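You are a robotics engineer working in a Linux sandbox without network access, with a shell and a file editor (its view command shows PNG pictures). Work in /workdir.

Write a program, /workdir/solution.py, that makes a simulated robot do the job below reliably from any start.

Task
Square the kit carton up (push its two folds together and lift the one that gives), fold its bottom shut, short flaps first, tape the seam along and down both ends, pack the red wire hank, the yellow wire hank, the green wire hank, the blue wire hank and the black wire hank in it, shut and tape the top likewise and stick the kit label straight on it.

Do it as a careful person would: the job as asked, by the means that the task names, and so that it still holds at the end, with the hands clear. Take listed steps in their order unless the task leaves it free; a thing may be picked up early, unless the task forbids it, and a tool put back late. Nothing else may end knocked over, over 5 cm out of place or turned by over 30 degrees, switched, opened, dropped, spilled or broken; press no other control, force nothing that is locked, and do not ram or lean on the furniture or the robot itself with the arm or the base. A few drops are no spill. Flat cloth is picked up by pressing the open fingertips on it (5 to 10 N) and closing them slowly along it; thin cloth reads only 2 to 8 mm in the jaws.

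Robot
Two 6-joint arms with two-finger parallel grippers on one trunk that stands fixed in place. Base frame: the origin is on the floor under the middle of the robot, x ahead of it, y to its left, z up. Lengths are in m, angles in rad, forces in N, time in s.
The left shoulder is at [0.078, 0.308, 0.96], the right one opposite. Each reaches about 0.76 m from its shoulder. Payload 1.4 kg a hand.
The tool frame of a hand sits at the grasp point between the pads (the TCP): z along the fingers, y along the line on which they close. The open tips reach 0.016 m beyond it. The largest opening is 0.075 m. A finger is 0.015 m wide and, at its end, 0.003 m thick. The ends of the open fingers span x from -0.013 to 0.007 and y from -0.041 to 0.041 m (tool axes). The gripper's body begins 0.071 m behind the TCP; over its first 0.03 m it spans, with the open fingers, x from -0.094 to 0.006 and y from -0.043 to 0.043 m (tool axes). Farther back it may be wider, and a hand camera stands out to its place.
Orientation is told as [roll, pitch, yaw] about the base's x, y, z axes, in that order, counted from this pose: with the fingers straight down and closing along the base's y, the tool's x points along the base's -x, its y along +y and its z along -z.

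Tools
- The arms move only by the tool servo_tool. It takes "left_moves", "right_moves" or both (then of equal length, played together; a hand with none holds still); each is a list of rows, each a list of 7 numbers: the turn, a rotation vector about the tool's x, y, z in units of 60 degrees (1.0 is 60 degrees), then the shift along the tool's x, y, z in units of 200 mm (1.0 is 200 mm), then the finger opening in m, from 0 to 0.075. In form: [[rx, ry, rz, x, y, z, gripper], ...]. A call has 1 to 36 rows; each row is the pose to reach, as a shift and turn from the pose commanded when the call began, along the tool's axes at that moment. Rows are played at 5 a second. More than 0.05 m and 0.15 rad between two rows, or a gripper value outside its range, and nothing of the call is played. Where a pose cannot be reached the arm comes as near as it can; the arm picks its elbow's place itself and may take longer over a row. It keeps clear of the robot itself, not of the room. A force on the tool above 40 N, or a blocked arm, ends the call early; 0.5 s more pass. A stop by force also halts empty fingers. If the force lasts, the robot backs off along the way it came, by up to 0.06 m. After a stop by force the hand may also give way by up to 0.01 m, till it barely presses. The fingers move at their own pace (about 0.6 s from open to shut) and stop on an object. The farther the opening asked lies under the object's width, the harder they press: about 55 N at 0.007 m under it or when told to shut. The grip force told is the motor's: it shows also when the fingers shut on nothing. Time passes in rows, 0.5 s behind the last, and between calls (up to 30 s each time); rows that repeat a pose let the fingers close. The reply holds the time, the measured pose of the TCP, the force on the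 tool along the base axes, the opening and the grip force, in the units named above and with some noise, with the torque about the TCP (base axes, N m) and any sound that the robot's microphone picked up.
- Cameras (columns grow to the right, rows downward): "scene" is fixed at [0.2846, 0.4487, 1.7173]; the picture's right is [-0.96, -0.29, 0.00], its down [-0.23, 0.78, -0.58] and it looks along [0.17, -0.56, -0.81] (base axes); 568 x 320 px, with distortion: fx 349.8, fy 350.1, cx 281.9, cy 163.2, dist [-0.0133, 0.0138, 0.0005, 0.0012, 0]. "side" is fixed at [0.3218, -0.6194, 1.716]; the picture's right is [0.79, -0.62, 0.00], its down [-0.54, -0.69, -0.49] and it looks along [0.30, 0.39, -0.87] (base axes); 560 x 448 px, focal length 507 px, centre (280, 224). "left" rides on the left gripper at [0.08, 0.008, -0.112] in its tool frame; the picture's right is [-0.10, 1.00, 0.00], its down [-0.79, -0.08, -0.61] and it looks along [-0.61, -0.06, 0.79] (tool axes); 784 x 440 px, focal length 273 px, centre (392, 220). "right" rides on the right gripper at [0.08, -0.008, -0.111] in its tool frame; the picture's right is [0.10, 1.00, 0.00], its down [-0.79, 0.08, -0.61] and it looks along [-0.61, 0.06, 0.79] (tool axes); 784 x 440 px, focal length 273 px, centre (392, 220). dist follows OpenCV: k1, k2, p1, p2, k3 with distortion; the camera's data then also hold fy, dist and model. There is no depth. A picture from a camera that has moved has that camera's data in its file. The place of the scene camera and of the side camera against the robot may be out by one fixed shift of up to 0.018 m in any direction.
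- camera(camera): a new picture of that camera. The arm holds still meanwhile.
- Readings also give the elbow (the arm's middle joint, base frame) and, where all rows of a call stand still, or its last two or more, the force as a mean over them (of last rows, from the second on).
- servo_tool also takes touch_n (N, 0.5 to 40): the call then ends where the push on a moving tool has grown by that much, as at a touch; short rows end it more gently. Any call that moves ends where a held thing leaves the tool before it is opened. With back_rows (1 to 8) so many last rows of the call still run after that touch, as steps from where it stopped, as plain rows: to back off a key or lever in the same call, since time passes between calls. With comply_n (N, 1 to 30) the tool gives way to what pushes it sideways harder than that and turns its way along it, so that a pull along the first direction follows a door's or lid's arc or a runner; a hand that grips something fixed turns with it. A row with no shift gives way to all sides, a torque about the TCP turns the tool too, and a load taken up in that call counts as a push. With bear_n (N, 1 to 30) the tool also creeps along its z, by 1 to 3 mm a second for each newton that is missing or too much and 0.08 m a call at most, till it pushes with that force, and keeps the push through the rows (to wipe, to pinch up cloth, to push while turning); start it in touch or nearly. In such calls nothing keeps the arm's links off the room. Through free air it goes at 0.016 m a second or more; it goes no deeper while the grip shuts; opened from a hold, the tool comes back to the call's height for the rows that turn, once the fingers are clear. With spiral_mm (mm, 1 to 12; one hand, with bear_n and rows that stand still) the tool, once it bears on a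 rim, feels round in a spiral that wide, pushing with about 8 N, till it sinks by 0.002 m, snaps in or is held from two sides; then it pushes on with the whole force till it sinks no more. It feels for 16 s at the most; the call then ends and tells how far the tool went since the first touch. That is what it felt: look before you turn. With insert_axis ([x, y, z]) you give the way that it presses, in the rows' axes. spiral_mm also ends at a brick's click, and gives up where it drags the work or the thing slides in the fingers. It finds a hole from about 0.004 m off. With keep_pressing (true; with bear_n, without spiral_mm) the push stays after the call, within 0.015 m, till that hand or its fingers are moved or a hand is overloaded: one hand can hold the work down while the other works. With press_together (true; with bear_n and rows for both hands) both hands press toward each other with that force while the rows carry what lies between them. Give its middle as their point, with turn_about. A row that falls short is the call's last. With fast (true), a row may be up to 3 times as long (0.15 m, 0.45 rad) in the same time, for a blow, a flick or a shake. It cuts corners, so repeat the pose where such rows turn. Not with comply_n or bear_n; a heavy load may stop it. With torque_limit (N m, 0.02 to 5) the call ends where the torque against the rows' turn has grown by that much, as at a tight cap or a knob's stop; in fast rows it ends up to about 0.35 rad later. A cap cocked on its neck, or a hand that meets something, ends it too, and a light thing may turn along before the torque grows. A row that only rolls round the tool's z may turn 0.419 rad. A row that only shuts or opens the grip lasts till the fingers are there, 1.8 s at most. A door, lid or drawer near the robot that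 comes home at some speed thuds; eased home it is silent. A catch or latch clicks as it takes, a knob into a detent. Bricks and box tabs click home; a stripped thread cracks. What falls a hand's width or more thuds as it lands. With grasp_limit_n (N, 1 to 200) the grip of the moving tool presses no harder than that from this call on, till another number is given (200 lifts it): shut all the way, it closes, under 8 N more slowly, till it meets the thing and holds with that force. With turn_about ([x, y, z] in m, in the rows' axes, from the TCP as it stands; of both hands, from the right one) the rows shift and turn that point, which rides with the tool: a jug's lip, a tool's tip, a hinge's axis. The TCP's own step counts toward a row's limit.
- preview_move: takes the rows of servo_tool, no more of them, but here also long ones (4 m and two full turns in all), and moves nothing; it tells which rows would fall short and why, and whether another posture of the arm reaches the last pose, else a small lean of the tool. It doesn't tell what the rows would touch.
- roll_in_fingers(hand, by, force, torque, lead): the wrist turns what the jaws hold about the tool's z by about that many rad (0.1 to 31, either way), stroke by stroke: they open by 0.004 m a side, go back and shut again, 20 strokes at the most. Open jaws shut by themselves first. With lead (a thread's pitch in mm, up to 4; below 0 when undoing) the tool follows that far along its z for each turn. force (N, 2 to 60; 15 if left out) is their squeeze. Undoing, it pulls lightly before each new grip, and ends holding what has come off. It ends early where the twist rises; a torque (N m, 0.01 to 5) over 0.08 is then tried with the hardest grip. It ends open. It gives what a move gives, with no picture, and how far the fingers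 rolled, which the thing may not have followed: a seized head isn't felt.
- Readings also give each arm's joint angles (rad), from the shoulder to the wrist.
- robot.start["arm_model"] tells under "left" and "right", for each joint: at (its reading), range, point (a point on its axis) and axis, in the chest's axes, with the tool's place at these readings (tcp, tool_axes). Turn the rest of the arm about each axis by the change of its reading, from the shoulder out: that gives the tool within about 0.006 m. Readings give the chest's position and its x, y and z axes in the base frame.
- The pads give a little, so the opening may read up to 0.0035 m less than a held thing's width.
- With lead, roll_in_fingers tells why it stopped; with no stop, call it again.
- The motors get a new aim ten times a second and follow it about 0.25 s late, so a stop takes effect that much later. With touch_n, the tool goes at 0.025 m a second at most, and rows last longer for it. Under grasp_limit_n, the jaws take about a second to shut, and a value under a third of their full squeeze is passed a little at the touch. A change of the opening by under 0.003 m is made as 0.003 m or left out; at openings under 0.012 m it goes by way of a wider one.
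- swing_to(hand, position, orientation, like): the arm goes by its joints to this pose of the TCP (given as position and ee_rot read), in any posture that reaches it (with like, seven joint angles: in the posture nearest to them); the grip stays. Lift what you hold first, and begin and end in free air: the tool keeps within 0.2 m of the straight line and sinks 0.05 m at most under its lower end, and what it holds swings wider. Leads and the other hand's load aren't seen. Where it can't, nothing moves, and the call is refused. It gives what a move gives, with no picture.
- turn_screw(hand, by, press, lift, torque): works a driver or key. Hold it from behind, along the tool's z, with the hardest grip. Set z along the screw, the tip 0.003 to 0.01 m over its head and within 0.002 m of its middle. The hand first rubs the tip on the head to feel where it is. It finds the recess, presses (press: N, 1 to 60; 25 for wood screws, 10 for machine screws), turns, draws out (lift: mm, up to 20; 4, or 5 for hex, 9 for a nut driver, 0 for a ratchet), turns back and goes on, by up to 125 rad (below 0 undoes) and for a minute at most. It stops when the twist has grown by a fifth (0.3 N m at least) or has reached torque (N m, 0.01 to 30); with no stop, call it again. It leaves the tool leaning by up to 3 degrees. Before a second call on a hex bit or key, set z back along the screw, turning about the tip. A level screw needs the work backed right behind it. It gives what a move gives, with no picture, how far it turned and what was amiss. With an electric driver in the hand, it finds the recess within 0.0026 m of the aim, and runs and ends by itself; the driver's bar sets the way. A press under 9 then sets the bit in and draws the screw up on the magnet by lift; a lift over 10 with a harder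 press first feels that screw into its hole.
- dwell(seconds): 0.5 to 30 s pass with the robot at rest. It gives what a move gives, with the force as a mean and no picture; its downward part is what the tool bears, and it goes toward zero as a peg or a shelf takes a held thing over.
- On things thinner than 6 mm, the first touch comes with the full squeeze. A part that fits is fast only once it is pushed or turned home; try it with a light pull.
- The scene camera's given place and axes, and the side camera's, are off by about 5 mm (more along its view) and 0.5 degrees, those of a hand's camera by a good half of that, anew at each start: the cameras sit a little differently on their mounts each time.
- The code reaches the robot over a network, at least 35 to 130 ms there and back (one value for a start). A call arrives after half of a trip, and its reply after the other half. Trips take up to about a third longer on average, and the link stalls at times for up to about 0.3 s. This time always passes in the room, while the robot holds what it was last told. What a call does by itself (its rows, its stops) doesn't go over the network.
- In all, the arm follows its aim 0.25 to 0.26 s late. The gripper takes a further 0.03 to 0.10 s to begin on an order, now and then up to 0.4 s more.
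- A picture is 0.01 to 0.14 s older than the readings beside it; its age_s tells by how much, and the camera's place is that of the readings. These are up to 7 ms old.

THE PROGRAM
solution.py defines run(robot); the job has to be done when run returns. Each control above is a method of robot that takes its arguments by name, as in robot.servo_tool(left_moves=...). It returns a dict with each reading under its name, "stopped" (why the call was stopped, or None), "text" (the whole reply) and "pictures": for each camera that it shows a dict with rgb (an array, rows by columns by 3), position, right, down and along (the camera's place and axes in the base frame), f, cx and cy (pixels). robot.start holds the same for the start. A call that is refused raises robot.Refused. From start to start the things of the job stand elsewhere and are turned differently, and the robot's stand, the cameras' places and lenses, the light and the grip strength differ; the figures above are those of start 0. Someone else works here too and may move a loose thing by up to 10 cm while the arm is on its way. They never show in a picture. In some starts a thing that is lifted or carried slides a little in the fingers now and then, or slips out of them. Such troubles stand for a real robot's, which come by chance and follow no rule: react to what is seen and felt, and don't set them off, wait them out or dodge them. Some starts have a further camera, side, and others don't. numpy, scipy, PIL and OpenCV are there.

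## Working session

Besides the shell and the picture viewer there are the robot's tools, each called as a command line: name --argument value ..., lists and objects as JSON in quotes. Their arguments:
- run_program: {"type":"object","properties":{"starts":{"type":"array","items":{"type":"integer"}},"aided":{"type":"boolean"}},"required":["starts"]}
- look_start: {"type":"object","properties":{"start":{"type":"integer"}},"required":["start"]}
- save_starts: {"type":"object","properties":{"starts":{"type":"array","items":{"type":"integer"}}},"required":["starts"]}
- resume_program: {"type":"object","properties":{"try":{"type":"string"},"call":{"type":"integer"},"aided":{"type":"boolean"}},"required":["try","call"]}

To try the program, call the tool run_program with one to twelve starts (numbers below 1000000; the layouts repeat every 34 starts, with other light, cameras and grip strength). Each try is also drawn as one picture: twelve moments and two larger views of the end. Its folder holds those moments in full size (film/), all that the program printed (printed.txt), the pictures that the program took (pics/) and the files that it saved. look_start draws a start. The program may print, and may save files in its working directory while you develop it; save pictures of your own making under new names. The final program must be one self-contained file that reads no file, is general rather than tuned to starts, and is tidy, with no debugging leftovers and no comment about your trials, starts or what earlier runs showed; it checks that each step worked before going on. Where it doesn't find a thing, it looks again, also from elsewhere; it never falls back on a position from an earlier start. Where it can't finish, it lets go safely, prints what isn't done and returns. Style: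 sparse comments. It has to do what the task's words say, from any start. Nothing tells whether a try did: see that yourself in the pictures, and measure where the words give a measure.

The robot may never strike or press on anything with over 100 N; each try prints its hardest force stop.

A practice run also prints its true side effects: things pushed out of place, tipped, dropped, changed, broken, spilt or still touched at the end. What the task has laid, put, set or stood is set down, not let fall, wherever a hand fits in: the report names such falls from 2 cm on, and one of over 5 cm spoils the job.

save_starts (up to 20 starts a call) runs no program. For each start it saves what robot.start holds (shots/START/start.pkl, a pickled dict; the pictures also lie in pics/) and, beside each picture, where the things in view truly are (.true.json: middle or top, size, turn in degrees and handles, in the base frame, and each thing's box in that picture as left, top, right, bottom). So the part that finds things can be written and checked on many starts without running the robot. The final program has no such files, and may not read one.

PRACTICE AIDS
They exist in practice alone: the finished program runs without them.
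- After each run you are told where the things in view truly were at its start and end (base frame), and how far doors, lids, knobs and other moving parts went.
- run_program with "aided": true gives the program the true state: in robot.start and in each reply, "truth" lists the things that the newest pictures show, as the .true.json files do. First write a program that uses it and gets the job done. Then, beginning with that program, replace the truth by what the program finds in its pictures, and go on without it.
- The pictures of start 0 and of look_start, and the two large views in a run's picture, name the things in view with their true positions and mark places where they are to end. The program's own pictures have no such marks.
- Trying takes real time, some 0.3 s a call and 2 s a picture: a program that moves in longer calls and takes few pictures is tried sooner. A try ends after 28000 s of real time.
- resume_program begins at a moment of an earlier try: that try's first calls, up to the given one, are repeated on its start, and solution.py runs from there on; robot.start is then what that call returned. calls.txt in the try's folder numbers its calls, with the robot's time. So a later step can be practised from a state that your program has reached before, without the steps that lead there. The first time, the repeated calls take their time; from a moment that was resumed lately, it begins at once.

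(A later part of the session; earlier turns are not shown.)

```bash
cd /workdir; sed -n 1,520p src/job.py
```

```text
from contextlib import suppress
from itertools import product
from see import *

TIP = vec(-0.003, 0, 0.016)
SAFE, THINNEST = 0.96, 0.012
ROLLER, GRIP = vec(0.105, -0.062, 0.028), vec(-0.095, -0.026, 0.026)
SLOTS = (-0.027, 0.038, 0.035), (-0.027, -0.038, 0.035), (0.03, 0.038, 0.035), (0.03, -0.038, 0.035), (0, 0.02, 0.052)
SURVEY = {'left': [(-0.5, 0.5, 1.1, 1.3, 0.1, -0.7), (0, 0.4, 1.6, 1.3, 0.7, 0.3), (-0.8, -0.2, 2.1, 0.5, -0.3, 0.8),
                   (-0.3, 0.6, 1.2, 1.2, 0.4, 1.5), (-0.8, 0.1, 1.8, 1.2, -0.4, 1.7)],
          'right': [(0.3, 0.6, 1.2, 1.3, -0.1, 0.2), (0.4, 0.1, 1.9, 1.1, 0.2, 1), (-0.4, -0.1, 2, 1.4, -0.8, 1.9),
                    (0.2, 0.5, 1.6, 1.2, -0.9, -0.1), (0.5, 0, 1.9, 0.4, 0.4, -1.1)]}


def tip(p, R, g=None, push=None, finger=0):
    """Waypoint with the fingertips' middle at p, or the tip of the finger on that side of the tool's y."""
    return p - R @ (TIP + finger * (g or 0) / 2 * Y), R, g, push


def tip_of(hand, finger=0):
    return hand.pos + hand.rot @ (TIP + finger * hand.opening / 2 * Y)


def hand_points(g):
    """Points on the fingers, the gripper's body and the camera, in tool axes."""
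    fingers = [(x, side * (g / 2 + 0.003 + 0.028 * k), 0.016 - 0.08 * k) for k in np.linspace(0, 1, 7) for side in (-1, 1)
               for x in np.linspace(0.006, -0.012 - 0.07 * k, 3)]
    body = [(x, y, z) for x in (-0.094, -0.044, 0.006) for y in (-0.043, 0, 0.043) for z in (-0.071, -0.1, -0.19)]
    camera = [(x, y, z) for x, z in ((0.035, -0.115), (0.065, -0.113), (0.097, -0.099), (0.112, -0.118)) for y in (-0.025, 0.025)]
    return np.array(fingers + body + camera)


def room(p, R, g, blocks):
    """How far the hand keeps from these blocks."""
    return clearance(p + hand_points(g) @ R.T, blocks).min()


def facing(toward, lean):
    """The hand leaning that way, its fingers closing across it."""
    return tool_axes(leaning(toward, lean), x=-toward)


def on_handle(lean=40):
    """The hand's axes in those of the tape gun."""
    return tool_axes(leaning(X, lean), y=Y)


def flat_at(middle, angle):
    return Carton('lying', middle, angle, walls=2, give=(0.5, 0.1, 0.1))


def at_folds(flat, g):
    """The left fingertips behind the low fold and the right ones, open by g, behind the raised one."""
    c, u, v = flat.origin, *flat.axes.T[:2]
    stop = tool_axes(leaning(u, 23) + 0.2 * v, y=-u) @ turn(Z, -0.1)
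    ram = tool_axes(leaning(-u, 25) + 0.2 * v, y=-u) @ turn(Z, 0.1)
    return (c - 0.186 * u, stop, 0), (c + (0.186 + g / 2) * u + 0.003 * Z, ram, g)


def sheet(half, angle=0.0, count=11):
    """Points all over a level rectangle."""
    steps = np.linspace(-1, 1, count)
    return np.array([(a * half[0], b * half[1], 0) for a in steps for b in steps]) @ turn(Z, -angle)


def short_of(value, wanted):
    return np.maximum(wanted - value, 0)


def range_from(hand, p):
    return np.linalg.norm((p - hand.arm.base)[..., :2], axis=-1)


def seam_at(hand, p, upright):
    """The seam's direction along which that hand can work the gun at p."""
    return turn(Z, -rad(15 if upright else 24)) @ hand.arm.outward(p)


class Job:
    def __init__(self, rig):
        self.rig, self.eyes = rig, Eyes(rig)
        self.left, self.right = self.hands = rig.hands
        self.opening_place = self.bench = self.berth = self.spot = None
        self.gun_rest = self.gun_hand = self.to_roller = self.hold = None
        self.gun_fell, self.trim = False, 0

    def home(self, hand):
        return vec(0.3, 0.3 * hand.sign, 1.0), DOWN, None

    def gaze(self, hand, p, distance=0.27):
        """Waypoint from which the hand's camera has p in plain view."""
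        for lean in (35, 25, 15, 5, -5, -15):
            R = facing(hand.arm.outward(p), lean)
            if room(p - distance * R[:, 2], R, 0, TRUNK) > 0.025:
                break
        return p - distance * R[:, 2], R, 0

    def fly(self, goals, height=SAFE):
        """Rise to that height, then go to the goals."""
        self.rig.travel({h: [(at_height(h.p, max(h.p[2], height)), None, None), goal] for h, goal in goals.items()})

    def over(self, hand, p, R, g, height):
        self.fly({hand: (at_height(p, height), R, g)}, height)

    def overlook(self, p, distance):
        self.fly({h: self.gaze(h, at_height(p, TABLE + 0.08) + 0.07 * h.sign * Y, distance) for h in self.hands})

    def locate(self, *shapes, turns=(0,)):
        """Fit the carton in the first of these shapes. If that fails, seek it from farther off and return False."""
        shapes = shapes or [self.eyes.carton]
        if self.eyes.see_carton(shapes[0], turns):
            return True
        for p, distance in ((shapes[0].origin, 0.3), (self.bench, 0.34)):
            self.overlook(p, distance)
            if self.eyes.find_carton(shapes):
                return False
        raise Failed('the carton is not to be seen as it should be')

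    def confirm(self, goals, height=SAFE, tol=0.02):
        """Go to the goals and look: True if the carton is where it was thought to be."""
        before = self.eyes.carton
        self.fly(goals, height)
        at_once = self.locate()
        if before.gap(self.eyes.carton) > tol:
            return False
        if not at_once:
            self.fly(goals, height)
        return True

    def survey(self):
        rig, eyes = self.rig, self.eyes
        shots = [(name, picture, 0) for name, picture in rig.robot.start['pictures'].items()]
        for aside in (0, 0.15, -0.15):
            for k in range(5):
                rig.travel({h: [(*h.arm.tcp(SURVEY[h.side][k] + aside * np.eye(6)[0]), 0)] for h in self.hands}, hold=2)
                shots += [eyes.shoot(side) for side in SIDES]
            rig.travel({h: [self.home(h)] for h in self.hands})
            if eyes.survey(shots + [eyes.shoot(name) for name in eyes.fixed]):
                return
            shots = []
        raise Failed('carton, tape gun and label are not all to be seen')

    def best_place(self, wish, outline, limits=lambda p: 0):
        """The place p near wish where outline(p) keeps clear of gun, feeder and leaflet, and the limits are least passed."""
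        places = GRID[::2, ::2][near(wish, 0.18)[::2, ::2]] + TABLE * Z
        free = clearance(np.array([outline(p) for p in places]), self.eyes.fixtures()).min(1)
        lacks = short_of(free, 0.015) + limits(places)
        return places[np.argmin(np.linalg.norm((places - wish)[:, :2], axis=1) + 8 * lacks)]

    def plan(self):
        """Choose where to open the carton, to stand it up (bench), to fill it (berth) and to tape it (spot)."""
        front, L, R = max(self.eyes.front, 0.23), self.left, self.right
        hands = np.vstack([p + (hand_points(g) - TIP) @ rot.T for p, rot, g in at_folds(flat_at(0 * X, -np.pi / 2), 0.011)]) - TABLE * Z
        flat = np.vstack([sheet((0.115, 0.17)), hands[hands[:, 2] < 0.1], sheet((0.115, 0.03)) + 0.22 * Y + 0.06 * Z])
        self.opening_place = self.best_place(vec(0.45, -0.23, 0), lambda p: p + flat,
                                             lambda p: short_of(p[:, 0], front + 0.09) + short_of(p[:, 1], -0.28))
        box = np.array([r * az(a * np.pi / 16) for a in range(32) for r in (0.05, 0.125)])
        self.bench = self.best_place(vec(0.4, -0.13, 0), lambda p: p + box, lambda p: short_of(p[:, 0], front + 0.1))
        self.berth = self.best_place(vec(0.41, -0.1, 0), lambda p: p + box,
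                                     lambda p: short_of(p[:, 0], front + 0.1) + short_of(0.55, range_from(L, p)) / 4)
        taped = np.vstack([sheet((0.11, 0.08)), sheet((0.04, 0.03)) + 0.135 * X])
        self.spot = self.best_place(vec(0.46, -0.14, 0), lambda p: p + taped @ turn(Z, -heading(seam_at(R, p, True))), lambda p: (
            short_of(p[:, 0], front + 0.1) + short_of(p[:, 0], 0.45) / 3 + short_of(-0.07, p[:, 1]) + 0.8 * np.abs(range_from(R, p) - 0.442)))
        print('plan', self.opening_place, self.bench, self.berth, self.spot)

    def work_area(self):
        flat = self.eyes.carton
        turning = wrap(-np.pi / 2 - flat.state[2])
        swept = [block(flat.origin + k * (self.opening_place - flat.origin), SAFE, az(flat.state[2] + k * turning), (0.175, 0.12))
                 for k in np.linspace(0, 1, 6)]
        return swept + [block(self.opening_place + 0.02 * Y, SAFE, X, (0.125, 0.19))] + [
            block(p, SAFE, radius=0.125) for p in (self.bench, self.berth, self.spot)]

    def hank_grip(self, hand, p, blocks):
        """The hand's pose across a hank at p that keeps clearest of the blocks; None if out of reach."""
        options = []
        for lean, angle in product((-24, -12, 0, 12, 24, 36, 44), rad(np.arange(-105, 106, 15))):
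            toward = turn(Z, angle) @ hand.arm.outward(p)
            at, R = tip(at_height(p, TABLE + 0.005 + 0.00013 * abs(lean)) + 0.0001 * lean * toward, facing(toward, lean))[:2]
            if min(hand.arm.ik(at + up * Z, R)[1] for up in (0, 0.08)) > 0.04:
                free = min(room(at, R, OPEN, blocks), 2 * room(at, R, OPEN, TRUNK) - 0.02, 0.025)
                options.append((free - 0.003 * abs(angle) - 0.0002 * abs(lean) - 0.003 * (lean < 0), at, R))
        return max(options, key=lambda o: o[0])[1:] if options else None

    def find_hank(self, colour, hand):
        """Look for it from where the hand is; then from elsewhere, which gives False."""
        eyes = self.eyes
        if eyes.see_hank(colour, [hand.side]):
            return True
        for left, right in (((0.45, 0.25), (0.5, -0.1)), ((0.6, 0.1), (0.6, -0.25)), ((0.35, 0.05), (0.4, -0.35))):
            if eyes.see_hank(colour, eyes.fix):
                return False
            self.fly({h: self.gaze(h, at_height(p, TABLE), 0.32) for h, p in zip(self.hands, (left, right))})
        if eyes.see_hank(colour, eyes.fix):
            return False
        raise Failed(f'the {colour} hank is not to be seen')

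    def draw_in(self, hand, colour, height):
        """Drag a hank that lies too far off for a grip nearer under a fingertip."""
        p, out = at_height(self.eyes.hanks[colour], TABLE + 0.024), hand.arm.outward(self.eyes.hanks[colour])
        R = tool_axes(leaning(out, 54), x=hand.sign * cross(Z, out))
        self.over(hand, *tip(p - 0.06 * out, R, 0)[:3], height)
        self.land({hand: (p + 0.01 * out, R, 0)})
        self.rig.move({hand: [tip(p - back * out - 0.006 * Z, R, 0, -2 * Z) for back in (-0.006, 0.08)]}, step=0.01)
        self.rig.go(hand, hand.p + 0.06 * Z)
        self.fly({hand: self.gaze(hand, p - 0.05 * out, 0.22)}, height)
        self.find_hank(colour, hand)

    def take_hank(self, colour, height):
        """Grip it, with the left hand if that reaches it; gives the hand."""
        rig, eyes, (L, R) = self.rig, self.eyes, self.hands
        end = []
        for _ in range(10):
            seen = eyes.hanks[colour]
            hand, other = (L, R) if range_from(L, seen) < max(0.62, range_from(R, seen)) else (R, L)
            if other.p[2] < height or norm((other.p - seen) * LEVEL) < 0.3 and other.p[1] * other.sign < 0.17:
                self.fly({other: self.home(other)}, height)
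            grip = self.hank_grip(hand, seen, eyes.blocks(colour) + end)
            if not grip:
                self.draw_in(hand, colour, height)
                continue
            p, rot = grip
            self.over(hand, p, rot, OPEN, height)
            rig.go(hand, p + 0.07 * Z)
            rig.settle(hand)
            if not self.find_hank(colour, hand) or norm(eyes.hanks[colour] - seen) > 0.02:
                continue
            print('hank moved', eyes.hanks[colour] - seen)
            p = p + (eyes.hanks[colour] - seen) * LEVEL
            if not end:
                end = eyes.views[hand.side].wire_end(colour, eyes.hanks[colour])
                print('end', end, room(p, rot, OPEN, end))
                if room(p, rot, OPEN, end) < 0.016:
                    continue
            rig.go(hand, p + 0.03 * Z, step=0.02)
            rig.settle(hand)
            rig.go(hand, p, step=0.012)
            rig.go(hand, g=0, hold=3)
            if hand.opening > THINNEST:
                rig.go(hand, p + 0.04 * Z)
                if hand.opening > THINNEST:
                    return hand
                rig.go(hand, p + 0.01 * Z)
            rig.go(hand, g=OPEN, hold=2)
            rig.go(hand, p + 0.07 * Z)
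            self.find_hank(colour, hand)
            end = []
        raise Failed(f'the {colour} hank cannot be gripped')

    def parking_place(self, hand, colour, area):
        eyes, L = self.eyes, self.left
        places = GRID[::2, ::2].reshape(-1, 3) + HANK_Z * Z
        x, y = places.T[:2]
        lacks = (short_of(clearance(places, area), 0.04) + short_of(x, max(eyes.front + 0.04, 0.29)) + short_of(eyes.side - 0.04, y)
                 + short_of(0.6, range_from(hand, places)) + short_of(0.6, range_from(L, places)) + short_of(range_from(L, places), 0.25))
        crowding = short_of(clearance(places, eyes.blocks(colour)), 0.065)
        return places[np.argmin(30 * lacks + 10 * crowding + np.linalg.norm(places - eyes.hanks[colour], axis=1) + 2 * short_of(0.45, range_from(L, places)))]

    def park(self, hand, colour, area, height):
        """Set the held hank down outside the area, near the left hand. True if it lies there."""
        rig, eyes = self.rig, self.eyes
        place = self.parking_place(hand, colour, area)
        p, R = self.hank_grip(hand, place, eyes.blocks(colour))
        if hand is self.right:
            self.fly({self.left: self.home(self.left)}, height)
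        self.over(hand, p, R, None, height)
        rig.go(hand, p + 0.03 * Z)
        rig.settle(hand)
        rig.go(hand, p + 0.002 * Z, step=0.012)
        rig.go(hand, g=OPEN, hold=2)
        rig.go(hand, p + 0.07 * Z)
        eyes.hanks[colour] = place
        self.find_hank(colour, hand)
        print('parked', colour, place, eyes.hanks[colour])
        return norm(eyes.hanks[colour] - place) < 0.03

    def clear_hanks(self):
        """Lay the hanks that are in the carton's way, or far off, where the left hand has them near."""
        hanks, area = self.eyes.hanks, self.work_area()
        for colour in set(COLOURS) - set(hanks):
            self.find_hank(colour, self.left)
        for colour in sorted(COLOURS, key=lambda c: -hanks[c][1]):
            for _ in range(4):
                if clearance(hanks[colour], area) > 0.03 and range_from(self.left, hanks[colour]) < 0.62:
                    break
                if self.park(self.take_hank(colour, 0.87), colour, area, 0.87):
                    break

    def flat_in_place(self):
        flat = self.eyes.carton
        return abs(wrap(flat.state[2] + np.pi / 2)) < rad(8) and norm(self.opening_place - flat.origin) < 0.02

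    def slide_flat(self):
        """Slide the flat carton, under one or two fingertips, toward where both hands can squeeze it."""
        rig, eyes, L, R = self.rig, self.eyes, self.left, self.right
        start, angle = eyes.carton.origin, eyes.carton.state[2]
        turning = wrap(-np.pi / 2 - angle)
        hands = self.hands if range_from(L, start + 0.085 * Y) < 0.65 else [R]
        share = rad(50) / max(abs(turning), rad(50)) if len(hands) > 1 else 0
        turning *= share
        swept = {k: sheet((0.17, 0.115), angle + k * turning) for k in (0.4, 0.7, 1)}
        end = self.opening_place if share == 1 else self.best_place(
            self.opening_place, lambda p: np.vstack([start + k * (p - start) + points for k, points in swept.items()]))

        def touch(hand, k, up=0.0):
            p = start + k * (end - start) + (0.008 + up) * Z + 0.09 * (len(hands) - 1) * hand.sign * az(np.pi / 2 + (k - 0.5) * turning)
            return p, facing(turn(Z, -hand.sign * skew[hand]) @ hand.arm.outward(p), 40), 0
        skew = {h: 0 for h in hands}
        for h in hands:
            while skew[h] < 1.2 and min(room(*tip(*touch(h, k))[:3], TRUNK) for k in (0, 0.6, 1.2)) < 0.025:
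                skew[h] += 0.2
        if not self.confirm({h: tip(*touch(h, 0, 0.1)) for h in hands}, 0.9):
            return
        self.land({h: touch(h, 0) for h in hands})
        beyond = {h: 0.1 + 0.011 / max(norm(touch(h, 1)[0] - touch(h, 0)[0]), 0.01) for h in hands}
        rig.move({h: [tip(*touch(h, k), -8 * Z) for k in np.linspace(0, 1 + beyond[h], 7)] for h in hands}, step=0.012, hold=2)
        rig.move({h: [(h.p + 0.03 * Z, None, None)] for h in hands}, step=0.015)
        rig.travel({h: [self.gaze(h, end + 0.06 * h.sign * Y)] for h in hands})
        self.locate(flat_at(end, angle + turning), turns=rad([0, -25, 25]))

    def land(self, goals):
        """Lower the fingertips till they bear on what lies at about these points."""
        self.rig.move({h: [tip(p + 0.02 * Z, R, g)] for h, (p, R, g) in goals.items()})
        depth = {h: 0.002 for h in goals}
        while depth:
            self.rig.move({h: [tip(goals[h][0] - d * Z, *goals[h][1:])] for h, d in depth.items()}, step=0.004)
            depth = {h: d + 0.005 for h, d in depth.items() if h.pos[2] - h.p[2] < 0.006 and d < 0.014}

    def square_up(self):
        gaps = [0.011, 0.014, 0.011, 0.008, 0.016, 0.005]
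        for _ in range(25):
            if not self.flat_in_place():
                self.slide_flat()
            elif self.confirm(dict(zip(self.hands, [tip(p + 0.1 * Z, R, g) for p, R, g in at_folds(self.eyes.carton, gaps[0])])), 0.85, 0.007):
                if self.squeeze_open(gaps.pop(0)):
                    return
                self.locate()
                if not gaps:
                    break
        raise Failed('the carton does not open')

    def squeeze_open(self, g):
        """Push the folds together and lift the raised one. The rear finger on the table sets the height of the other."""
        rig, L, R, (u, v) = self.rig, self.left, self.right, self.eyes.carton.axes.T[:2]
        (a, stop, _), (b, ram, _) = at_folds(self.eyes.carton, g)
        steep = turn(v, rad(20)) @ stop
        self.land({L: (a, steep, 0), R: (b, ram, g)})
        fold, r0 = tip_of(L), R.pos

        def span():
            return (tip_of(R, 1) - tip_of(L)) @ u
        for _ in range(8):
            before = span()
            fold = fold + u * ((tip_of(L) - fold) @ u + np.clip(before - 0.335, 0.006, 0.02))
            rig.move({L: [tip(fold, steep, 0, 4 * u - 3 * Z)], R: [(r0, ram, g, -4 * Z)]}, step=0.008)
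            if before - span() < 0.003 and span() < 0.348:
                break
        l0, r0, corner = tip(at_height(tip_of(L), fold[2]), stop)[0], at_height(R.pos, r0[2]), tip_of(R, 1)

        def anchor(force):
            return l0, stop, 0, min(force, 18) * u - 6 * Z

        def lift(angle, force):
            return r0 + WIDE * (np.cos(rad(angle)) * u + np.sin(rad(angle)) * Z - u), ram, g, -force * u
        rig.move({L: [anchor(2), anchor(8)], R: [(r0, ram, g, -4 * Z), (r0, ram, g, -8 * u - 4 * Z)]}, swing=0.06)
        flat = span()
        for force, angle in ((15, 0), (20, 2), (21, 6), (20, 10), (14, 18), (8, 27)):
            rig.move({L: [anchor(force)], R: [lift(angle, force)]})
            print('span', flat, span())
            if span() < flat - 0.016 and angle < 3:
                break
        if angle > 20 and span() < flat - 0.011:
            rig.move({L: [anchor(2)] * 7, R: [lift(40, 4)] + [lift(a, 1) for a in (55, 70, 85, 70, 55, 42)]})
            self.break_creases(u, corner - WIDE * u, l0 + stop @ TIP, stop)
            return True
        rig.move({L: [anchor(5), anchor(0)], R: [lift(min(angle, 5), 5), lift(0, 0)]}, step=0.015)
        rig.move({L: [(l0 - 0.008 * u + 0.01 * Z, stop, 0), (l0 - 0.015 * u + 0.1 * Z, stop, 0)],
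                  R: [(r0 + 0.012 * u + 0.004 * Z, ram, g), (r0 + 0.025 * u + 0.1 * Z, ram, g)]}, step=0.015)
        return False

    def break_creases(self, u, hinge, fold, stop):
        """Lay the tube over the other way, so that it springs back to square."""
        rig, L, R = self.rig, self.left, self.right
        v = cross(Z, u)

        def cap(angle, back=0.044, up=0.0, lean=30, push=None):
            corner = at_height(hinge, TABLE + 2 * BOARD) + WIDE * (np.cos(rad(angle)) * u + np.sin(rad(angle)) * Z)
            return tip(corner - back * u + up * Z, tool_axes(leaning(-u, lean) + 0.2 * v, y=-u), 0.05, push, 1)
        stop = turn(v, -rad(14)) @ stop
        rig.move({L: [tip(fold, stop, 0, -5 * Z)], R: [(R.p + 0.03 * u, None, None), cap(40, -0.01, 0.04), cap(40, 0.006, 0.035)]})
        rig.settle(R)
        rig.move({R: [cap(28, 0.02)]}, step=0.02)
        rig.move({R: [cap(32, 0.055), cap(42, 0.058), cap(55, 0.056), cap(70, 0.052), cap(85, 0.046, push=-2 * u),
                      cap(97, push=-2 * u - 5 * Z), cap(99, push=-13 * Z)]}, step=0.02)
        rig.move({L: [tip(fold - back * u + up * Z, stop) for back, up in ((0.02, 0.015), (0.1, 0.16), (0.2, 0.2))]})
        rig.move({R: [cap(a, lean=lean, push=-f * Z) for a, lean, f in ((110, 25, 9), (120, 15, 6), (130, 3, 3), (138, 3, 3))]}, step=0.02)
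        rig.call('dwell', seconds=8)
        rig.move({R: [cap(a, lean=3, push=-3 * Z) for a in (130, 115, 100, 93)] + [cap(90, up=0.05, lean=3)]}, step=0.02)
        self.eyes.carton = Carton('lying', hinge - LONG / 2 * u, heading(u), give=(15, 3, 3))

    def stand_up(self):
        """Take the lying tube by its upper near flap and set it down on its other end."""
        rig, R = self.rig, self.right
        rig.move({R: [(R.p + 0.05 * Z, None, None)]})
        self.locate()
        for _ in range(5):
            tube = self.eyes.carton
            if tube.rest == 'inverted':
                return
            u = tube.along(-Y)
            v = cross(Z, u)

            def pitch(angle):
                return turn(u, -rad(angle)) @ tool_axes(v, x=u)
            back = -0.05 * pitch(30)[:, 2]
            for aside in (0.02, 0, -0.02, -0.04, -0.06):
                grip = tube.origin + aside * u + WIDE / 2 * np.cos(tube.state[3]) * tube.axes[:, 0] - 0.1 * v + 0.158 * Z
                if min(room(grip + back + up * Z, pitch(angle), 0.05, TRUNK) for up, angle in ((0, 30), (0.08, 60))) > 0.012:
                    break
            if not self.confirm({R: (grip + back + 0.08 * Z, pitch(60), 0.05)}):
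                continue
            rig.go(R, grip + back, pitch(30))
            rig.settle(R)
            rig.go(R, grip)
            rig.go(R, g=0, hold=4)
            top = self.bench + vec(0.07, -aside, 0.22)
            hang = turn(Z, -heading(v)) @ pitch(90)
            rig.move({R: [(grip + 0.06 * Z, pitch(45), 0), (top + vec(-0.09, 0, 0.06), hang, 0)]}, hold=2)
            rig.move({R: [(top + vec(-0.035, 0, 0.025), hang, 0), (top, hang, 0)]}, step=0.01)
            rig.go(R, g=0.04, hold=3)
            rig.go(R, top + 0.08 * Z)
            self.locate(Carton('inverted', self.bench, -np.pi / 2), tube)
        raise Failed('the carton cannot be stood up')

    def hinge_height(self):
        return TABLE + HIGH + (FLAP - 0.003 if self.eyes.carton.rest == 'inverted' else 0)

    def finger_on_flap(self, hand, c, across, half, angle, force=0.0, out=0.0, up=0.0):
        inward = -hand.sign * across
        along = Z * np.cos(rad(angle)) + inward * np.sin(rad(angle))
        normal = inward * np.cos(rad(angle)) - Z * np.sin(rad(angle))
        ahead = cross(across, Z)
        R = tool_axes(leaning(inward, np.interp(angle, (93, 120, 153), (32, 18, 6))) + 0.28 * ahead, x=-ahead)
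        return tip(c - (half + out) * inward + 0.054 * along - 0.005 * normal + up * Z, R, 0, force * normal)

    def way_round(self, start, end):
        """Poses (x, y, heading) from start to end in which the box keeps clear of all else."""
        blocks, options = self.eyes.fixtures() + self.eyes.hank_blocks(), []
        for shift, share in product(sheet((0.08, 0.08), count=5), (0.5, 0, 1)):
            via = start + (end - start) * (0.5, 0.5, share) + shift
            way = np.vstack([np.linspace(start, via, 6), np.linspace(via, end, 6)[1:]])
            free = clearance(np.array([at_height(pose, TABLE) + sheet((0.1, 0.07), pose[2], 9) for pose in way]), blocks).min(1)
            lacks = (short_of(free.min(), min(0.03, free[0], free[-1])) + short_of(via[0], min(self.eyes.front + 0.1, start[0], end[0]))
                     + short_of(0.52, range_from(self.right, via)) * (norm(shift) > 0))
            options.append((10 * lacks + norm(shift) + 0.02 * abs(share - 0.5), way[1:]))
        return min(options, key=lambda o: o[0])[1]

    def carry_box(self, place, seam, exactly=False):
        """Carry the open box by a long flap till it stands at that place, its seam that way."""
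        rig, eyes, L, R = self.rig, self.eyes, self.left, self.right

        def on_flap(middle, along, up=0.0, g=None):
            bent = turn(along, -eyes.carton.bend(cross(eyes.carton.along(seam + az(rad(70))), Z)))
            return at_height(middle, self.hinge_height() + up) + (WIDE / 2 + 0.002) * cross(along, Z) + 0.056 * bent @ Z, bent @ facing(along, 20), g

        def as_found(*args):
            return on_flap(eyes.carton.origin, eyes.carton.along(seam + az(rad(70))), *args)
        for _ in range(7):
            way = place - eyes.carton.origin
            off = norm(way), abs(wrap(eyes.carton.state[2] - heading(seam), np.pi))
            if np.less(off, (0.014, 0.08) if exactly else (0.035, 0.28)).all():
                return
            if not self.confirm({L: (vec(0.36, 0.15, 1.02), None, None), R: as_found(0.06, 0.05)}, self.hinge_height() + 0.11):
                continue
            rig.move({R: [as_found(0.04), as_found()]})
            rig.go(R, g=0, hold=4)
            start = np.r_[eyes.carton.origin[:2], heading(seam) + wrap(heading(eyes.carton.along(seam + az(rad(70)))) - heading(seam))]
            poses = self.way_round(start, np.r_[(place + 0.005 * unit(way))[:2], heading(seam)])
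            rig.move({R: [as_found(0.008)] + [on_flap(pose, az(pose[2]), 0.008) for pose in poses]})
            rig.settle(R)
            rig.go(R, R.p - 0.008 * Z)
            rig.go(R, g=0.04, hold=3)
            rig.go(R, R.p + 0.06 * Z)
            eyes.carton.state[:3] = *place[:2], heading(seam)
            self.locate()
        raise Failed('the box cannot be set in its place')

    def fold_pair(self, long, most, place, seam):
        """Fold two opposite flaps in, one with each hand."""
        rig, eyes = self.rig, self.eyes

        def across():
            return cross(Z, eyes.carton.along()) if long else eyes.carton.along(Y)

        def on(hand, *args, **more):
            c = at_height(eyes.carton.origin, self.hinge_height() + BOARD * long)
            return self.finger_on_flap(hand, c, across(), (WIDE if long else LONG) / 2, *args, **more)
        for _ in range(4):
            self.carry_box(place, seam, exactly=long)
            if self.confirm({h: on(h, 0, out=0.04, up=0.08) for h in self.hands}, self.hinge_height() + 0.12):
                break
        rig.move({h: [on(h, 0, out=0.03, up=0.07)] for h in self.hands})
        left_to_do = self.hands
        for _ in range(4):
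            rest = {h: np.degrees(eyes.carton.bend(h.sign * across())) for h in left_to_do}
            going = [h for h in left_to_do if rest[h] > max(rest.values()) - 25]
            rig.move({h: [on(h, 0, out=0.02), on(h, max(rest[h] - 10, 0), out=0.02)] for h in going})
            rig.settle(*going)
            for sweep in np.linspace(1 / 16, 1, 16).reshape(4, 4):
                if going:
                    rig.move({h: [on(h, rest[h] + k * (most - rest[h]), min(k * most / 3, 7.5 if long else 5)) for k in sweep]
                              for h in going}, step=0.012)
                    stalled = [h for h in going if norm(h.pos - h.p) > 0.026]
                    going = [h for h in going if h not in stalled]
                    if stalled:
                        rig.move({h: [on(h, 0, out=0.02, up=0.01)] for h in stalled}, step=0.015)
            left_to_do = [h for h in left_to_do if h not in going]
            if not left_to_do:
                return on
            for h in going:
```

```bash
cd /workdir; sed -n 520,1010p src/job.py
```

```text
            for h in going:
                eyes.carton.state[eyes.carton.flap(h.sign * across())] = rad(most)
            eyes.see_carton(eyes.carton)
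        rig.move({h: [on(h, 0, out=0.02, up=0.02), on(h, 0, out=0.04, up=0.08)] for h in self.hands}, step=0.015)

    def fold_short(self):
        """Fold the short flaps so far in that they spring back to level."""
        rig, eyes = self.rig, self.eyes
        place, seam = (self.berth, -self.left.arm.outward(self.berth)) if eyes.carton.sealed else (self.bench, Y)
        for _ in range(3):
            on = self.fold_pair(False, 157, place, seam)
            if on:
                rig.call('dwell', seconds=5)
                rig.move({h: [on(h, 125), on(h, 100), on(h, 70, up=0.04)] for h in self.hands}, step=0.012)
            folded = copy(eyes.carton)
            folded.state[[4, 6]] = rad(87)
            self.overlook(folded.origin, 0.27)
            self.locate(folded, eyes.carton)
            if eyes.carton.state[[4, 6]].min() > rad(76):
                return
        raise Failed('the short flaps do not stay folded')

    def lid(self):
        """Middle of the shut flaps' top, the seam's direction and the one to its left."""
        box = self.eyes.carton
        return at_height(box.origin, self.hinge_height() + 0.005), box.along(), cross(Z, box.along())

    def bar(self, across, up=0.0, force=0.0, along=-0.06, lean=62):
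        """The shut left fingers, laid from the left onto the top of the box."""
        c, s, w = self.lid()
        slant = np.interp(self.spot[0], (0.42, 0.465), (-0.1, 0.3))
        return tip(c + along * s + across * w + (up + 0.003) * Z, tool_axes(leaning(-w, lean) + slant * s, x=-s), 0, -force * Z)

    def hold_down(self, ahead=0.0):
        self.rig.go(self.left, push=self.left.firmly(ahead * self.lid()[1] - Z))

    def fold_long(self):
        """Shut the long flaps and leave the left fingers lying across both."""
        rig, eyes, L, R = self.rig, self.eyes, self.left, self.right
        for _ in range(3):
            if self.fold_pair(True, 92, self.spot, seam_at(R, self.spot, eyes.carton.sealed)):
                w, shut = self.lid()[2], copy(eyes.carton)
                rig.move({L: [self.bar(0.025, 0.008, 2, -0.005, 40), self.bar(0.02, 0.008, 2), self.bar(-0.015, 0.007, 2), self.bar(-0.015, 0, 3)]}, step=0.015)
                self.hold_down()
                rig.move({R: [(R.p + 0.04 * Z - 0.03 * w, None, None), (R.p + 0.1 * Z - 0.12 * w, None, OPEN)]})
                shut.state[4:] = np.pi / 2
                if eyes.see_carton(shut, most=0.35) and eyes.carton.state[4:].min() > rad(78):
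                    return
                self.let_go_of_lid()
            self.sprung_open()
            if eyes.carton.state[[4, 6]].min() < rad(84) and eyes.carton.state[[5, 7]].max() < rad(25):
                self.fold_short()
        raise Failed('the long flaps cannot be shut')

    def let_go_of_lid(self):
        L = self.left
        self.rig.move({L: [(L.p + 0.025 * Z, None, None), self.bar(0.18, 0.12, lean=35)]})

    def sprung_open(self):
        """Find the box again after its long flaps were let go."""
        shapes = [copy(self.eyes.carton) for _ in range(4)]
        for shape, angles in zip(shapes, product((45, 10), (45, 10))):
            shape.state[[5, 7]] = rad(angles)
        self.overlook(shapes[0].origin, 0.27)
        if not self.eyes.find_carton(shapes):
            self.locate(*shapes)

    def gun_pose(self, gun, up=0.0):
        return gun.origin + gun.axes @ GRIP + up * Z, gun.axes @ on_handle()

    def has_gun(self):
        return 0.016 < self.right.opening < 0.028

    def take_gun(self):
        """Grip it by its handle and bring it over the box; lay it back and grip anew if it slides in the fingers."""
        rig, eyes, R = self.rig, self.eyes, self.right
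        for attempt in range(8):
            gun = eyes.gun
            rig.travel({R: [(*self.gun_pose(gun, 0.13), OPEN)]})
            rig.settle(R)
            if not eyes.see_fixture('gun', eyes.find_gun):
                rig.travel({R: [self.gaze(R, gun.origin + 0.05 * (attempt % 3 - 1) * Y, 0.33)]})
                eyes.see_fixture('gun', eyes.find_gun)
                continue
            print('gun moved', eyes.gun.state - gun.state)
            if gun.gap(eyes.gun) > 0.02:
                continue
            if not self.gun_rest or not self.gun_fell and self.gun_rest.gap(eyes.gun) > 0.035:
                self.gun_rest = eyes.gun
            rig.go(R, *self.gun_pose(eyes.gun, 0.06))
            rig.settle(R)
            rig.go(R, *self.gun_pose(eyes.gun), step=0.015)
            rig.go(R, g=0, hold=3)
            if self.has_gun():
                butt, self.gun_fell = eyes.butt(), False
                ahead, _, up = (R.pos - eyes.gun.origin) @ eyes.gun.axes
                grip, lean = vec(ahead, GRIP[1], up + 0.0035), np.degrees(np.arcsin(R.rot[:, 2] @ eyes.gun.axes[:, 0]))
                self.gun_hand, self.to_roller = on_handle(lean), ROLLER - grip
                R.weight = 4.5, self.gun_hand.T @ (vec(-0.005, -0.01, 0.026) - grip)
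                rig.go(R, R.p + 0.2 * Z)
                rig.travel({R: [self.roller_pose(0.13, 0.02, 28)]})
                slid = eyes.butt() - butt
                print('slid', slid, grip, lean)
                if self.has_gun() and np.less(np.abs(slid), (32, 18)).all():
                    self.gun_hand = on_handle(lean + slid[0] / 8)
                    return
                self.put_gun_back()
            else:
                rig.go(R, g=OPEN, hold=3)
                rig.go(R, R.p + 0.1 * Z)
        raise Failed('the tape gun cannot be gripped')

    def put_gun_back(self):
        rig, R = self.rig, self.right
        p, rot = self.gun_pose(self.gun_rest)
        rig.travel({R: [(p + 0.24 * Z, rot, None), (p + 0.12 * Z, rot, None)]})
        if self.has_gun():
            rig.go(R, p + 0.02 * Z)
            rig.settle(R)
            rig.go(R, p - 0.002 * Z, step=0.005)
        R.weight, self.gun_fell = None, not self.has_gun()
        if not self.gun_fell:
            rig.go(R, p, hold=2)
            rig.go(R, g=0.06, hold=3)
        rig.go(R, p + 0.12 * Z, g=0.06)

    def roller_pose(self, along, up, tilt, down=0, ahead=0, aside=0.0):
        """Waypoint with the gun's roller on the seam, pressing down and ahead with these forces."""
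        c, s, w = self.lid()
        e1, e2 = leaning(s, tilt), leaning(s, tilt + 90)
        G, force = np.column_stack([e1, e2, cross(e1, e2)]), ahead * s - down * Z
        lever = G @ self.to_roller
        return c + along * s + (aside + self.trim) * w + (0.012 + up) * Z - lever, G @ self.gun_hand, None, np.r_[force, cross(lever, force)]

    def roller(self):
        """Where the roller is, in the terms of roller_pose: along, aside and up."""
        c, s, w = self.lid()
        return np.array([s, w, Z]) @ (self.right.pos + self.right.rot @ self.gun_hand.T @ self.to_roller - c) - 0.012 * Z

    def roll(self, *poses, **options):
        """Move the roller through these poses and steer it back toward the seam; gives what was heard."""
        self.rig.heard = ''
        self.rig.move({self.right: [self.roller_pose(*pose) for pose in poses]}, **{'step': 0.008, **options})
        print('roller', self.roller())
        self.trim = np.clip(self.trim - 0.5 * self.roller()[1], -0.012, 0.012)
        return self.rig.heard

    def tape_far_half(self, push):
        """Stick the end on the far wall, roll up it and onto the seam. True if tape is heard to run off there."""
        rig, box, L, R, s = self.rig, self.eyes.carton, self.left, self.right, self.lid()[1]
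        self.trim = 0
        rig.move({R: [self.roller_pose(0.13, -0.066, 17)]}, step=0.02)
        rig.settle(R)
        self.hold_down(0.35)
        self.roll((0.112, -0.066, 17), (0.112, -0.066, 17, 0, -push, -0.004), step=0.006, hold=3)
        box.state[:2] += np.clip(self.roller()[0] - 0.113, -0.025, 0) * s[:2]
        held = L.pos
        self.roll((0.112, -0.032, 20, -1.5, -push))
        self.roll((0.112, -0.018, 21, -2), (0.115, 0.012, 25), (0.095, 0.012, 25))
        self.trim = 0
        heard = self.roll((0.093, 0.003, 25, 3), (0.09, 0, 25, 7, 0, 0.002), (0.07, 0, 26, 7, -2))
        heard += self.roll((0.045, 0, 29, 7, -2), (0.042, 0, 29, 7, 0))
        box.state[:2] += (L.pos - held) @ s * s[:2]
        return 'rip' in heard

    def tape_near_half(self):
        """Make way with the left hand, roll on and down the near wall, and tip the blade in."""
        rig, L, R = self.rig, self.left, self.right
        rig.move({L: [self.bar(-0.015, 0.022), self.bar(0.05, 0.022), self.bar(0.05, 0.004), self.bar(0.05, 0, 3)]}, step=0.015)
        self.hold_down()
        self.roll((0.01, 0, 33, 7, -2))
        self.roll((-0.03, 0, 39, 7, -2))
        self.roll((-0.075, 0, 46, 7, -2))
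        edge = -0.125
        self.roll((-0.095, 0, 49, 4, -2), (edge, 0.002, 50, 0, -1.5))
        while self.roller()[0] > -0.124 and edge > -0.15:
            edge -= 0.007
            self.roll((edge, 0.002, 50, 0, -1.5))
        self.hold_down(-0.3)
        self.trim = 0
        self.roll((edge + 0.003, -0.022, 50, 2, -1), (-0.112, -0.026, 50, 2, 1, 0.003), (-0.112, -0.028, 50, 1, 4, 0.008))
        for up in (-0.046, -0.068):
            self.roll((-0.112, up, 50, 2, 4, 0.008))
        for tilt in (38, 33, 28):
            if 'snap' in self.roll((-0.112, -0.068, tilt, 0, 4, -0.006), swing=0.04, hold=2):
                break
        rig.move({R: [self.roller_pose(-0.135, -0.062, 38), self.roller_pose(-0.135, 0.03, 30)]}, step=0.02)
        self.let_go_of_lid()

    def tail_tint(self, view, end):
        """How much redder that end wall is under the seam than beside it."""
        c, s, w = self.lid()
        wall = np.array([[c + 0.1 * end * s + b * w - d * Z for d in np.linspace(0.012, 0.03, 12)] for b in np.linspace(-0.05, 0.05, 41)])
        redness = view.sample(view.redness, view.project(wall)).mean(1)
        print('tail', redness[16:25].mean() - np.percentile(redness, 25))
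        return redness[16:25].mean() - np.percentile(redness, 25)

    def tape_shows(self):
        """True if the lid is shut and tape shows all along the seam and down both end walls."""
        rig, eyes, L, R = self.rig, self.eyes, self.left, self.right
        c, s, w = self.lid()
        self.fly({R: (c - 0.17 * s - 0.04 * w + 0.1 * Z, facing(s, 10), OPEN), L: self.gaze(L, c + 0.06 * w)}, c[2] + 0.08)
        if not eyes.see_carton(eyes.carton):
            return False
        c, s, w = self.lid()
        seam = np.array([c + a * s + b * w for a in np.linspace(-0.09, 0.09, 19) for b in (-0.008, 0.008)])
        covered = np.any([view.shows('tape', seam) for view in eyes.views.values()], 0).mean()
        print('cover', covered)
        if covered < 0.9 or self.tail_tint(eyes.views['right'], -1) < 0.14:
            return False
        beyond, out = c + 0.16 * s + 0.06 * w + 0.035 * Z, R.arm.outward(c + 0.16 * s + 0.06 * w)
        sidelong = turn(out, rad(20)) @ facing(out, 30) @ turn(Z, -rad(100))
        rig.travel({R: [(beyond - 0.1 * s + 0.06 * Z, sidelong, 0), (beyond, sidelong, 0)]}, hold=2)
        view = eyes.look('right')[0]
        rig.travel({R: [(beyond - 0.1 * s + 0.06 * Z, sidelong, 0)]})
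        return self.tail_tint(view, 1) > 0.05

    def seal(self):
        rig, eyes, L, R = self.rig, self.eyes, self.left, self.right
        for push in (6, 6.5, 7, 7):
            self.take_gun()
            if not self.tape_far_half(push):
                rig.move({R: [self.roller_pose(0.06, 0.04, 28)]}, step=0.02)
                self.put_gun_back()
                eyes.see_carton(eyes.carton, most=0.35)
                continue
            self.tape_near_half()
            self.put_gun_back()
            if self.tape_shows():
                return
            self.fly({R: self.home(R)})
            if eyes.see_carton(eyes.carton) and eyes.carton.state[4:].min() > rad(78):
                self.fly({L: self.bar(-0.015, 0.06)}, self.hinge_height() + 0.08)
                rig.move({L: [self.bar(-0.015, 0.005), self.bar(-0.015, 0, 3)]}, step=0.015)
                self.hold_down()
            else:
                self.sprung_open()
                self.fold_long()
        raise Failed('the tape does not lie as it should')

    def tip_over(self):
        """Hang the box between two fingertips, so that it swings onto its far end wall, and set it down."""
        rig, eyes = self.rig, self.eyes

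        def pose(h, middle, gap=0.0, squeeze=0.0):
            inward = -h.sign * across
            R = tool_axes(leaning(inward, 44) + 0.35 * ahead, x=-ahead)
            return tip(middle - (WIDE / 2 + 0.004 + gap) * inward, R, 0, squeeze * inward)

        def through(*steps, **options):
            rig.move({h: [pose(h, *step) for step in steps] for h in self.hands}, **options)
        for _ in range(5):
            if eyes.carton.rest == 'on end':
                return
            c, ahead, across = self.lid()
            if not self.confirm({h: pose(h, c - 0.06 * ahead + 0.05 * Z, 0.06) for h in self.hands}):
                continue
            c, ahead, across = self.lid()
            start = at_height(c, TABLE + 0.102) - 0.06 * ahead
            end = at_height(c, TABLE + 0.158) + max(-0.025, eyes.front + 0.1 - c[0]) * ahead
            through((start, 0.02))
            rig.settle(*self.hands)
            through((start,), (start, 0, 8), step=0.006, hold=2)
            through((start + 0.05 * Z + 0.015 * ahead, 0, 8), (start + 0.09 * Z + 0.025 * ahead, 0, 8),
                    (start + 0.122 * Z + 0.025 * ahead, 0, 8), (end + 0.06 * Z + 0.015 * ahead, 0, 8), step=0.012, hold=3)
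            through((end + 0.02 * Z + 0.015 * ahead, 0, 8), (end, 0, 8), step=0.008)
            through((end, 0, 1), (end, 0.025), (end + 0.09 * Z, 0.06), step=0.015)
            self.locate(Carton('on end', end, heading(across), sealed=True, give=(2, 4, 4)), eyes.carton)
        raise Failed('the box cannot be turned over')

    def set_upright(self):
        """Take the box that lies on its end wall by the upper flap and stand it on its bottom."""
        rig, L, R = self.rig, self.left, self.right
        for _ in range(5):
            box = self.eyes.carton
            if box.rest == 'upright':
                return
            u, v = -box.axes.T[:2]

            def pitch(angle):
                return turn(u, -rad(angle)) @ tool_axes(v * np.cos(rad(10)) - u * np.sin(rad(10)), x=u)
            grip = at_height(box.origin, TABLE + 0.205) + 0.01 * u - 0.097 * v
            back = -0.05 * pitch(25)[:, 2]
            if not self.confirm({L: (vec(0.36, 0.15, 1.02), DOWN, None), R: (grip + back + 0.06 * u + 0.04 * Z, pitch(40), 0.05)}):
                continue
            rig.go(R, grip + back, pitch(25))
            rig.settle(R)
            rig.go(R, grip)
            rig.go(R, g=0, hold=4)
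            out = L.arm.outward(self.berth)
            top = at_height(self.berth, TABLE + 0.147) + 0.102 * out
            hang = turn(Z, heading(out) - heading(v)) @ pitch(90)
            rig.move({R: [(grip + 0.05 * Z + 0.03 * v, pitch(45), 0), (grip + 0.04 * Z + 0.08 * v, pitch(80), 0), (top + 0.08 * Z, hang, 0)]})
            rig.go(R, top, step=0.01)
            rig.go(R, g=0.04, hold=3)
            rig.go(R, top + 0.08 * Z)
            self.locate(Carton('upright', self.berth, heading(out), sealed=True, give=(2, 6, 6)), box)
        raise Failed('the box cannot be stood on its bottom')

    def put_in(self, along, across, height):
        """Lower the held hank into the box, the hand's camera astride a long flap."""
        rig, L, box = self.rig, self.left, self.eyes.carton
        side = np.sign(across) * cross(Z, box.along(box.origin - L.arm.base))
        self.over(L, box.origin, tool_axes(leaning(box.along(box.origin - L.arm.base), 20), x=side), None, 1.0)
        self.eyes.see_carton(box)
        box = self.eyes.carton
        if L.opening < THINNEST:
            return
        out = box.along(box.origin - L.arm.base)
        side = np.sign(across) * cross(Z, out)
        slot = at_height(box.origin, TABLE + height) + along * out + abs(across) * side
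        for lean in range(12 * (along > 0), 36, 2):
            R = tool_axes(leaning(out, lean) + (0.03 if abs(across) > 0.03 else -0.18) * side, x=side)
            if L.arm.ik(*tip(slot, R)[:2])[1] > 0.05:
                break
        entry = np.clip(0.09 * np.tan(rad(lean)) - along, -0.01, 0.025) * out
        way = [tip(at_height(slot, TABLE + z) + k * entry - back * side, R)
               for z, k, back in ((0.19, 1, 0.025), (0.14, 1, 0.022), (0.095, 1, 0.003), (0.06, 1, 0), (height, 0, 0))]
        rig.move({L: way[:1]}, step=0.015)
        rig.move({L: way[1:]}, step=0.012)
        rig.go(L, g=min(L.opening + 0.012, OPEN), hold=2)
        rig.move({L: way[3::-1]}, step=0.02)

    def shows_in_box(self, colour):
        L, box = self.left, self.eyes.carton
        self.rig.move({L: [(at_height(L.p, max(L.p[2], SAFE)), None, OPEN), (at_height(box.origin - 0.025 * L.R[:, 0], SAFE), None, None)]})
        floor = box.origin + sheet((0.085, 0.055), box.state[2], 41) + 0.025 * Z
        view = self.eyes.look('left')[0]
        print('in box', colour, [round(100 * view.shows(c, floor).mean()) for c in COLOURS])
        return view.shows(colour, floor).mean() > 0.02

    def pack(self):
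        eyes, L, R = self.eyes, self.left, self.right
        for colour, slot in zip(COLOURS, SLOTS):
            for _ in range(5):
                self.carry_box(self.berth, -L.arm.outward(self.berth))
                watch = self.gaze(R, eyes.carton.origin - 0.08 * Y + 0.08 * Z, 0.3)
                if norm(R.p - watch[0]) > 0.03:
                    self.fly({R: watch})
                if self.take_hank(colour, SAFE) is R:
                    self.park(R, colour, [block(p, SAFE, radius=0.125) for p in (eyes.carton.origin, self.spot)], SAFE)
                    continue
                self.put_in(*slot)
                if self.shows_in_box(colour):
                    break
                self.find_hank(colour, L)
            else:
                raise Failed(f'the {colour} hank cannot be put in')
            del eyes.hanks[colour]

    def label_pose(self, hold, up, slope, g=0.0):
        """Waypoint of the hand that lays the label on the flap at its side, the label's far end first."""
        hand, roll, skew = hold
        c, s, w = self.lid()
        toward, hanging = turn(Z, rad(skew)) @ s, 0.08 * turn(w, rad(slope + 2)) @ s
        ahead = min(-up / hanging[2], 1) ** 2 * (0.08 * s - hanging * LEVEL) - 0.035 * s
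        return tip(c + 0.032 * hand.sign * w + ahead + up * Z, turn(w, rad(slope)) @ tool_axes(toward, x=roll * cross(Z, toward)), g, None, -roll)

    def label_grip(self):
        """The hand, with its roll and skew against the label, that best pinches the label's end and lays it; and its pose."""
        label, lid = self.eyes.label, self.lid()[0][2]
        end = at_height(label.origin, LABEL_Z) - 0.034 * label.axes[:, 0]
        blocks, points, options = self.eyes.carton.blocks() + label.blocks()[:1], hand_points(0.026), []
        points = points[(points[:, 2] < -0.02) & (points[:, 2] > -0.15)]
        for hand, roll, pitch, skew in product(self.hands, (1, -1), (15, 25, 35, 45, 55), (-45, -30, -15, 0, 15, 30)):
            toward = turn(Z, rad(skew)) @ label.axes[:, 0]
            p, R = tip(end, tool_axes(leaning(toward, 90 - pitch), x=roll * cross(Z, toward)))[:2]
            laying = [self.label_pose((hand, roll, skew), *how)[:2] for how in ((0.017, 44), (0.1, 40), (0.012, 80))]
            margin = min(hand.arm.ik(*pose)[1] for pose in [(p, R), (p - 0.03 * R[:, 2], R), (p + 0.06 * Z, R), *laying])
            room = min(clearance(p + points @ R.T, blocks).min(), (laying[0][0] + points @ laying[0][1].T)[:, 2].min() - lid + 0.01)
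            options.append((pitch + 0.8 * abs(skew) + 300 * short_of(margin, 0.15) + 3000 * short_of(room, 0.016), (hand, roll, skew), end, R))
        print('grip', min(options, key=lambda o: o[0])[0])
        return min(options, key=lambda o: o[0])[1:]

    def see_label(self):
        """Look at the feeder and the box: True if the label is on the feeder."""
        eyes, L, R = self.eyes, self.left, self.right
        self.fly({L: self.gaze(L, at_height(eyes.label.origin, LABEL_Z) + 0.05 * Y), R: self.gaze(R, self.lid()[0] - 0.05 * Y)})
        return eyes.see_fixture('label', eyes.find_label)

    def take_label(self):
        rig, eyes = self.rig, self.eyes
        for _ in range(5):
            label, (hold, end, R) = eyes.label, self.label_grip()
            hand, other = hold[0], self.hands[hold[0] is self.left]
            print(hand.side, hold[1:], np.degrees(np.arcsin(-R[2, 2])))
            self.fly({other: self.gaze(other, self.lid()[0] + 0.28 * other.sign * Y)})
            self.fly({hand: tip(end - 0.03 * R[:, 2] + 0.12 * Z, R, 0.026)})
            rig.move({hand: [tip(end - 0.03 * R[:, 2] + 0.05 * Z, R)]}, step=0.02)
            rig.settle(hand)
            if not eyes.see_fixture('label', eyes.find_label):
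                self.see_label()
            elif label.gap(eyes.label) < 0.015:
                break
        else:
            raise Failed('the label is not to be seen on the feeder')
        print('label moved', eyes.label.state - label.state)
        end, R = end + eyes.label.origin - label.origin, turn(Z, eyes.label.state[2] - label.state[2]) @ R
        rig.move({hand: [tip(end - 0.03 * R[:, 2], R)]}, step=0.015)
        rig.settle(hand)
        rig.move({hand: [tip(end, R)]}, step=0.008)
        rig.go(hand, g=0, hold=3)
        rig.move({hand: [tip(end + up * Z + ahead * R[:, 2] * LEVEL, R) for up, ahead in ((0.02, 0.003), (0.05, 0.01), (0.11, 0))]}, step=0.008)
        self.hold = hold

    def lay_label(self):
        """Lay it down; the open fingers, tipped steeply, peel off its glue."""
        rig, hold = self.rig, self.hold
        hand = hold[0]
        rig.travel({hand: [self.label_pose(hold, 0.11, 40)]})
        self.eyes.see_carton(self.eyes.carton)
        rig.move({hand: [self.label_pose(hold, up, 40) for up in (0.11, 0.07)]}, step=0.015)
        rig.settle(hand)
        rig.move({hand: [self.label_pose(hold, up, slope) for up, slope in ((0.05, 40), (0.04, 40), (0.028, 42), (0.016, 44))]}, step=0.006)
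        rig.move({hand: [self.label_pose(hold, up, slope, 0.016) for up, slope in ((0.016, 44), (0.014, 60), (0.009, 80))]}, step=0.003)
        back = -0.02 * self.lid()[1]
        rig.move({hand: [(hand.p + 0.02 * Z + back / 2, None, None), (hand.p + 0.08 * Z + back, None, None)]}, step=0.008)

    def label_on_lid(self):
        self.overlook(self.eyes.carton.origin, 0.25)
        self.locate()
        c, s, w = self.lid()
        views, label = self.eyes.look(), Label(*(c + 0.032 * self.hold[0].sign * w)[:2], heading(s))
        label.height = c[2]
        return label if self.eyes.borne_out(label.search(views, step=0.012).refine(views), views) else None

    def rub_label(self, label):
        rig, R, (s, w) = self.rig, self.right, label.axes.T[:2]

        def on(along, across, up=0.0, force=0.0):
            return tip(at_height(label.origin, label.height + 0.002 + up) + along * s + across * w, facing(s, 12), 0, -force * Z)
        self.fly({self.left: self.home(self.left), R: on(0, 0, 0.05)})
        strokes = (0, 0), (0.04, 0), (0.04, 0.018), (-0.04, 0.018), (-0.04, -0.018), (0.04, -0.018), (0.03, 0), (-0.04, 0)
        rig.move({R: [on(0, 0, 0.01), on(0, 0)] + [on(*p, 0, 6) for p in strokes] + [on(-0.04, 0, 0.01), on(-0.04, 0, 0.06)]}, step=0.008)

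    def stick_label(self):
        for _ in range(4):
            if self.see_label():
                self.locate()
                self.take_label()
            if self.hold:
                self.lay_label()
                label = self.label_on_lid()
                if label:
                    self.rub_label(label)
                    label = self.label_on_lid() or label
                    skew = abs(wrap(label.state[2] - self.eyes.carton.state[2], np.pi))
                    print('skew', np.degrees(skew))
                    if skew > rad(10):
                        raise Failed('the label sits askew')
                    return
        raise Failed('the label is not on the box')

    def finish(self):
        self.fly({h: self.home(h) for h in self.hands})

    def let_go(self):
        """Put down what the hands hold and draw them clear."""
        if self.right.weight:
            self.put_gun_back()
        for hand in self.hands:
            if hand.g == 0 and hand.opening > THINNEST:
                self.rig.go(hand, at_height(hand.p, TABLE + 0.025), step=0.01, touch_n=8)
            self.rig.go(hand, g=max(hand.g, min(hand.opening + 0.02, OPEN)), hold=3)
        self.finish()


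STEPS = (('find the things', Job.survey, Job.plan),
         ('square the carton up', Job.clear_hanks, Job.square_up, Job.stand_up),
         ('fold its bottom shut', Job.fold_short, Job.fold_long),
         ('tape its bottom', Job.seal),
         ('pack the hanks', Job.tip_over, Job.set_upright, Job.pack),
         ('fold its top shut', Job.fold_short, Job.fold_long),
         ('tape its top', Job.seal),
         ('stick the label on', Job.stick_label, Job.finish))


def run(robot):
    job = Job(Rig(robot))
    for k, (_, *actions) in enumerate(STEPS):
        try:
            for action in actions:
                action(job)
        except (Failed, robot.Refused) as trouble:
            print(f'Stopped, as {trouble}. Not done:', ', '.join(step[0] for step in STEPS[k:]))
            with suppress(Failed, robot.Refused):
                job.let_go()
            return
    print('The kit is packed, taped and labelled.')
```

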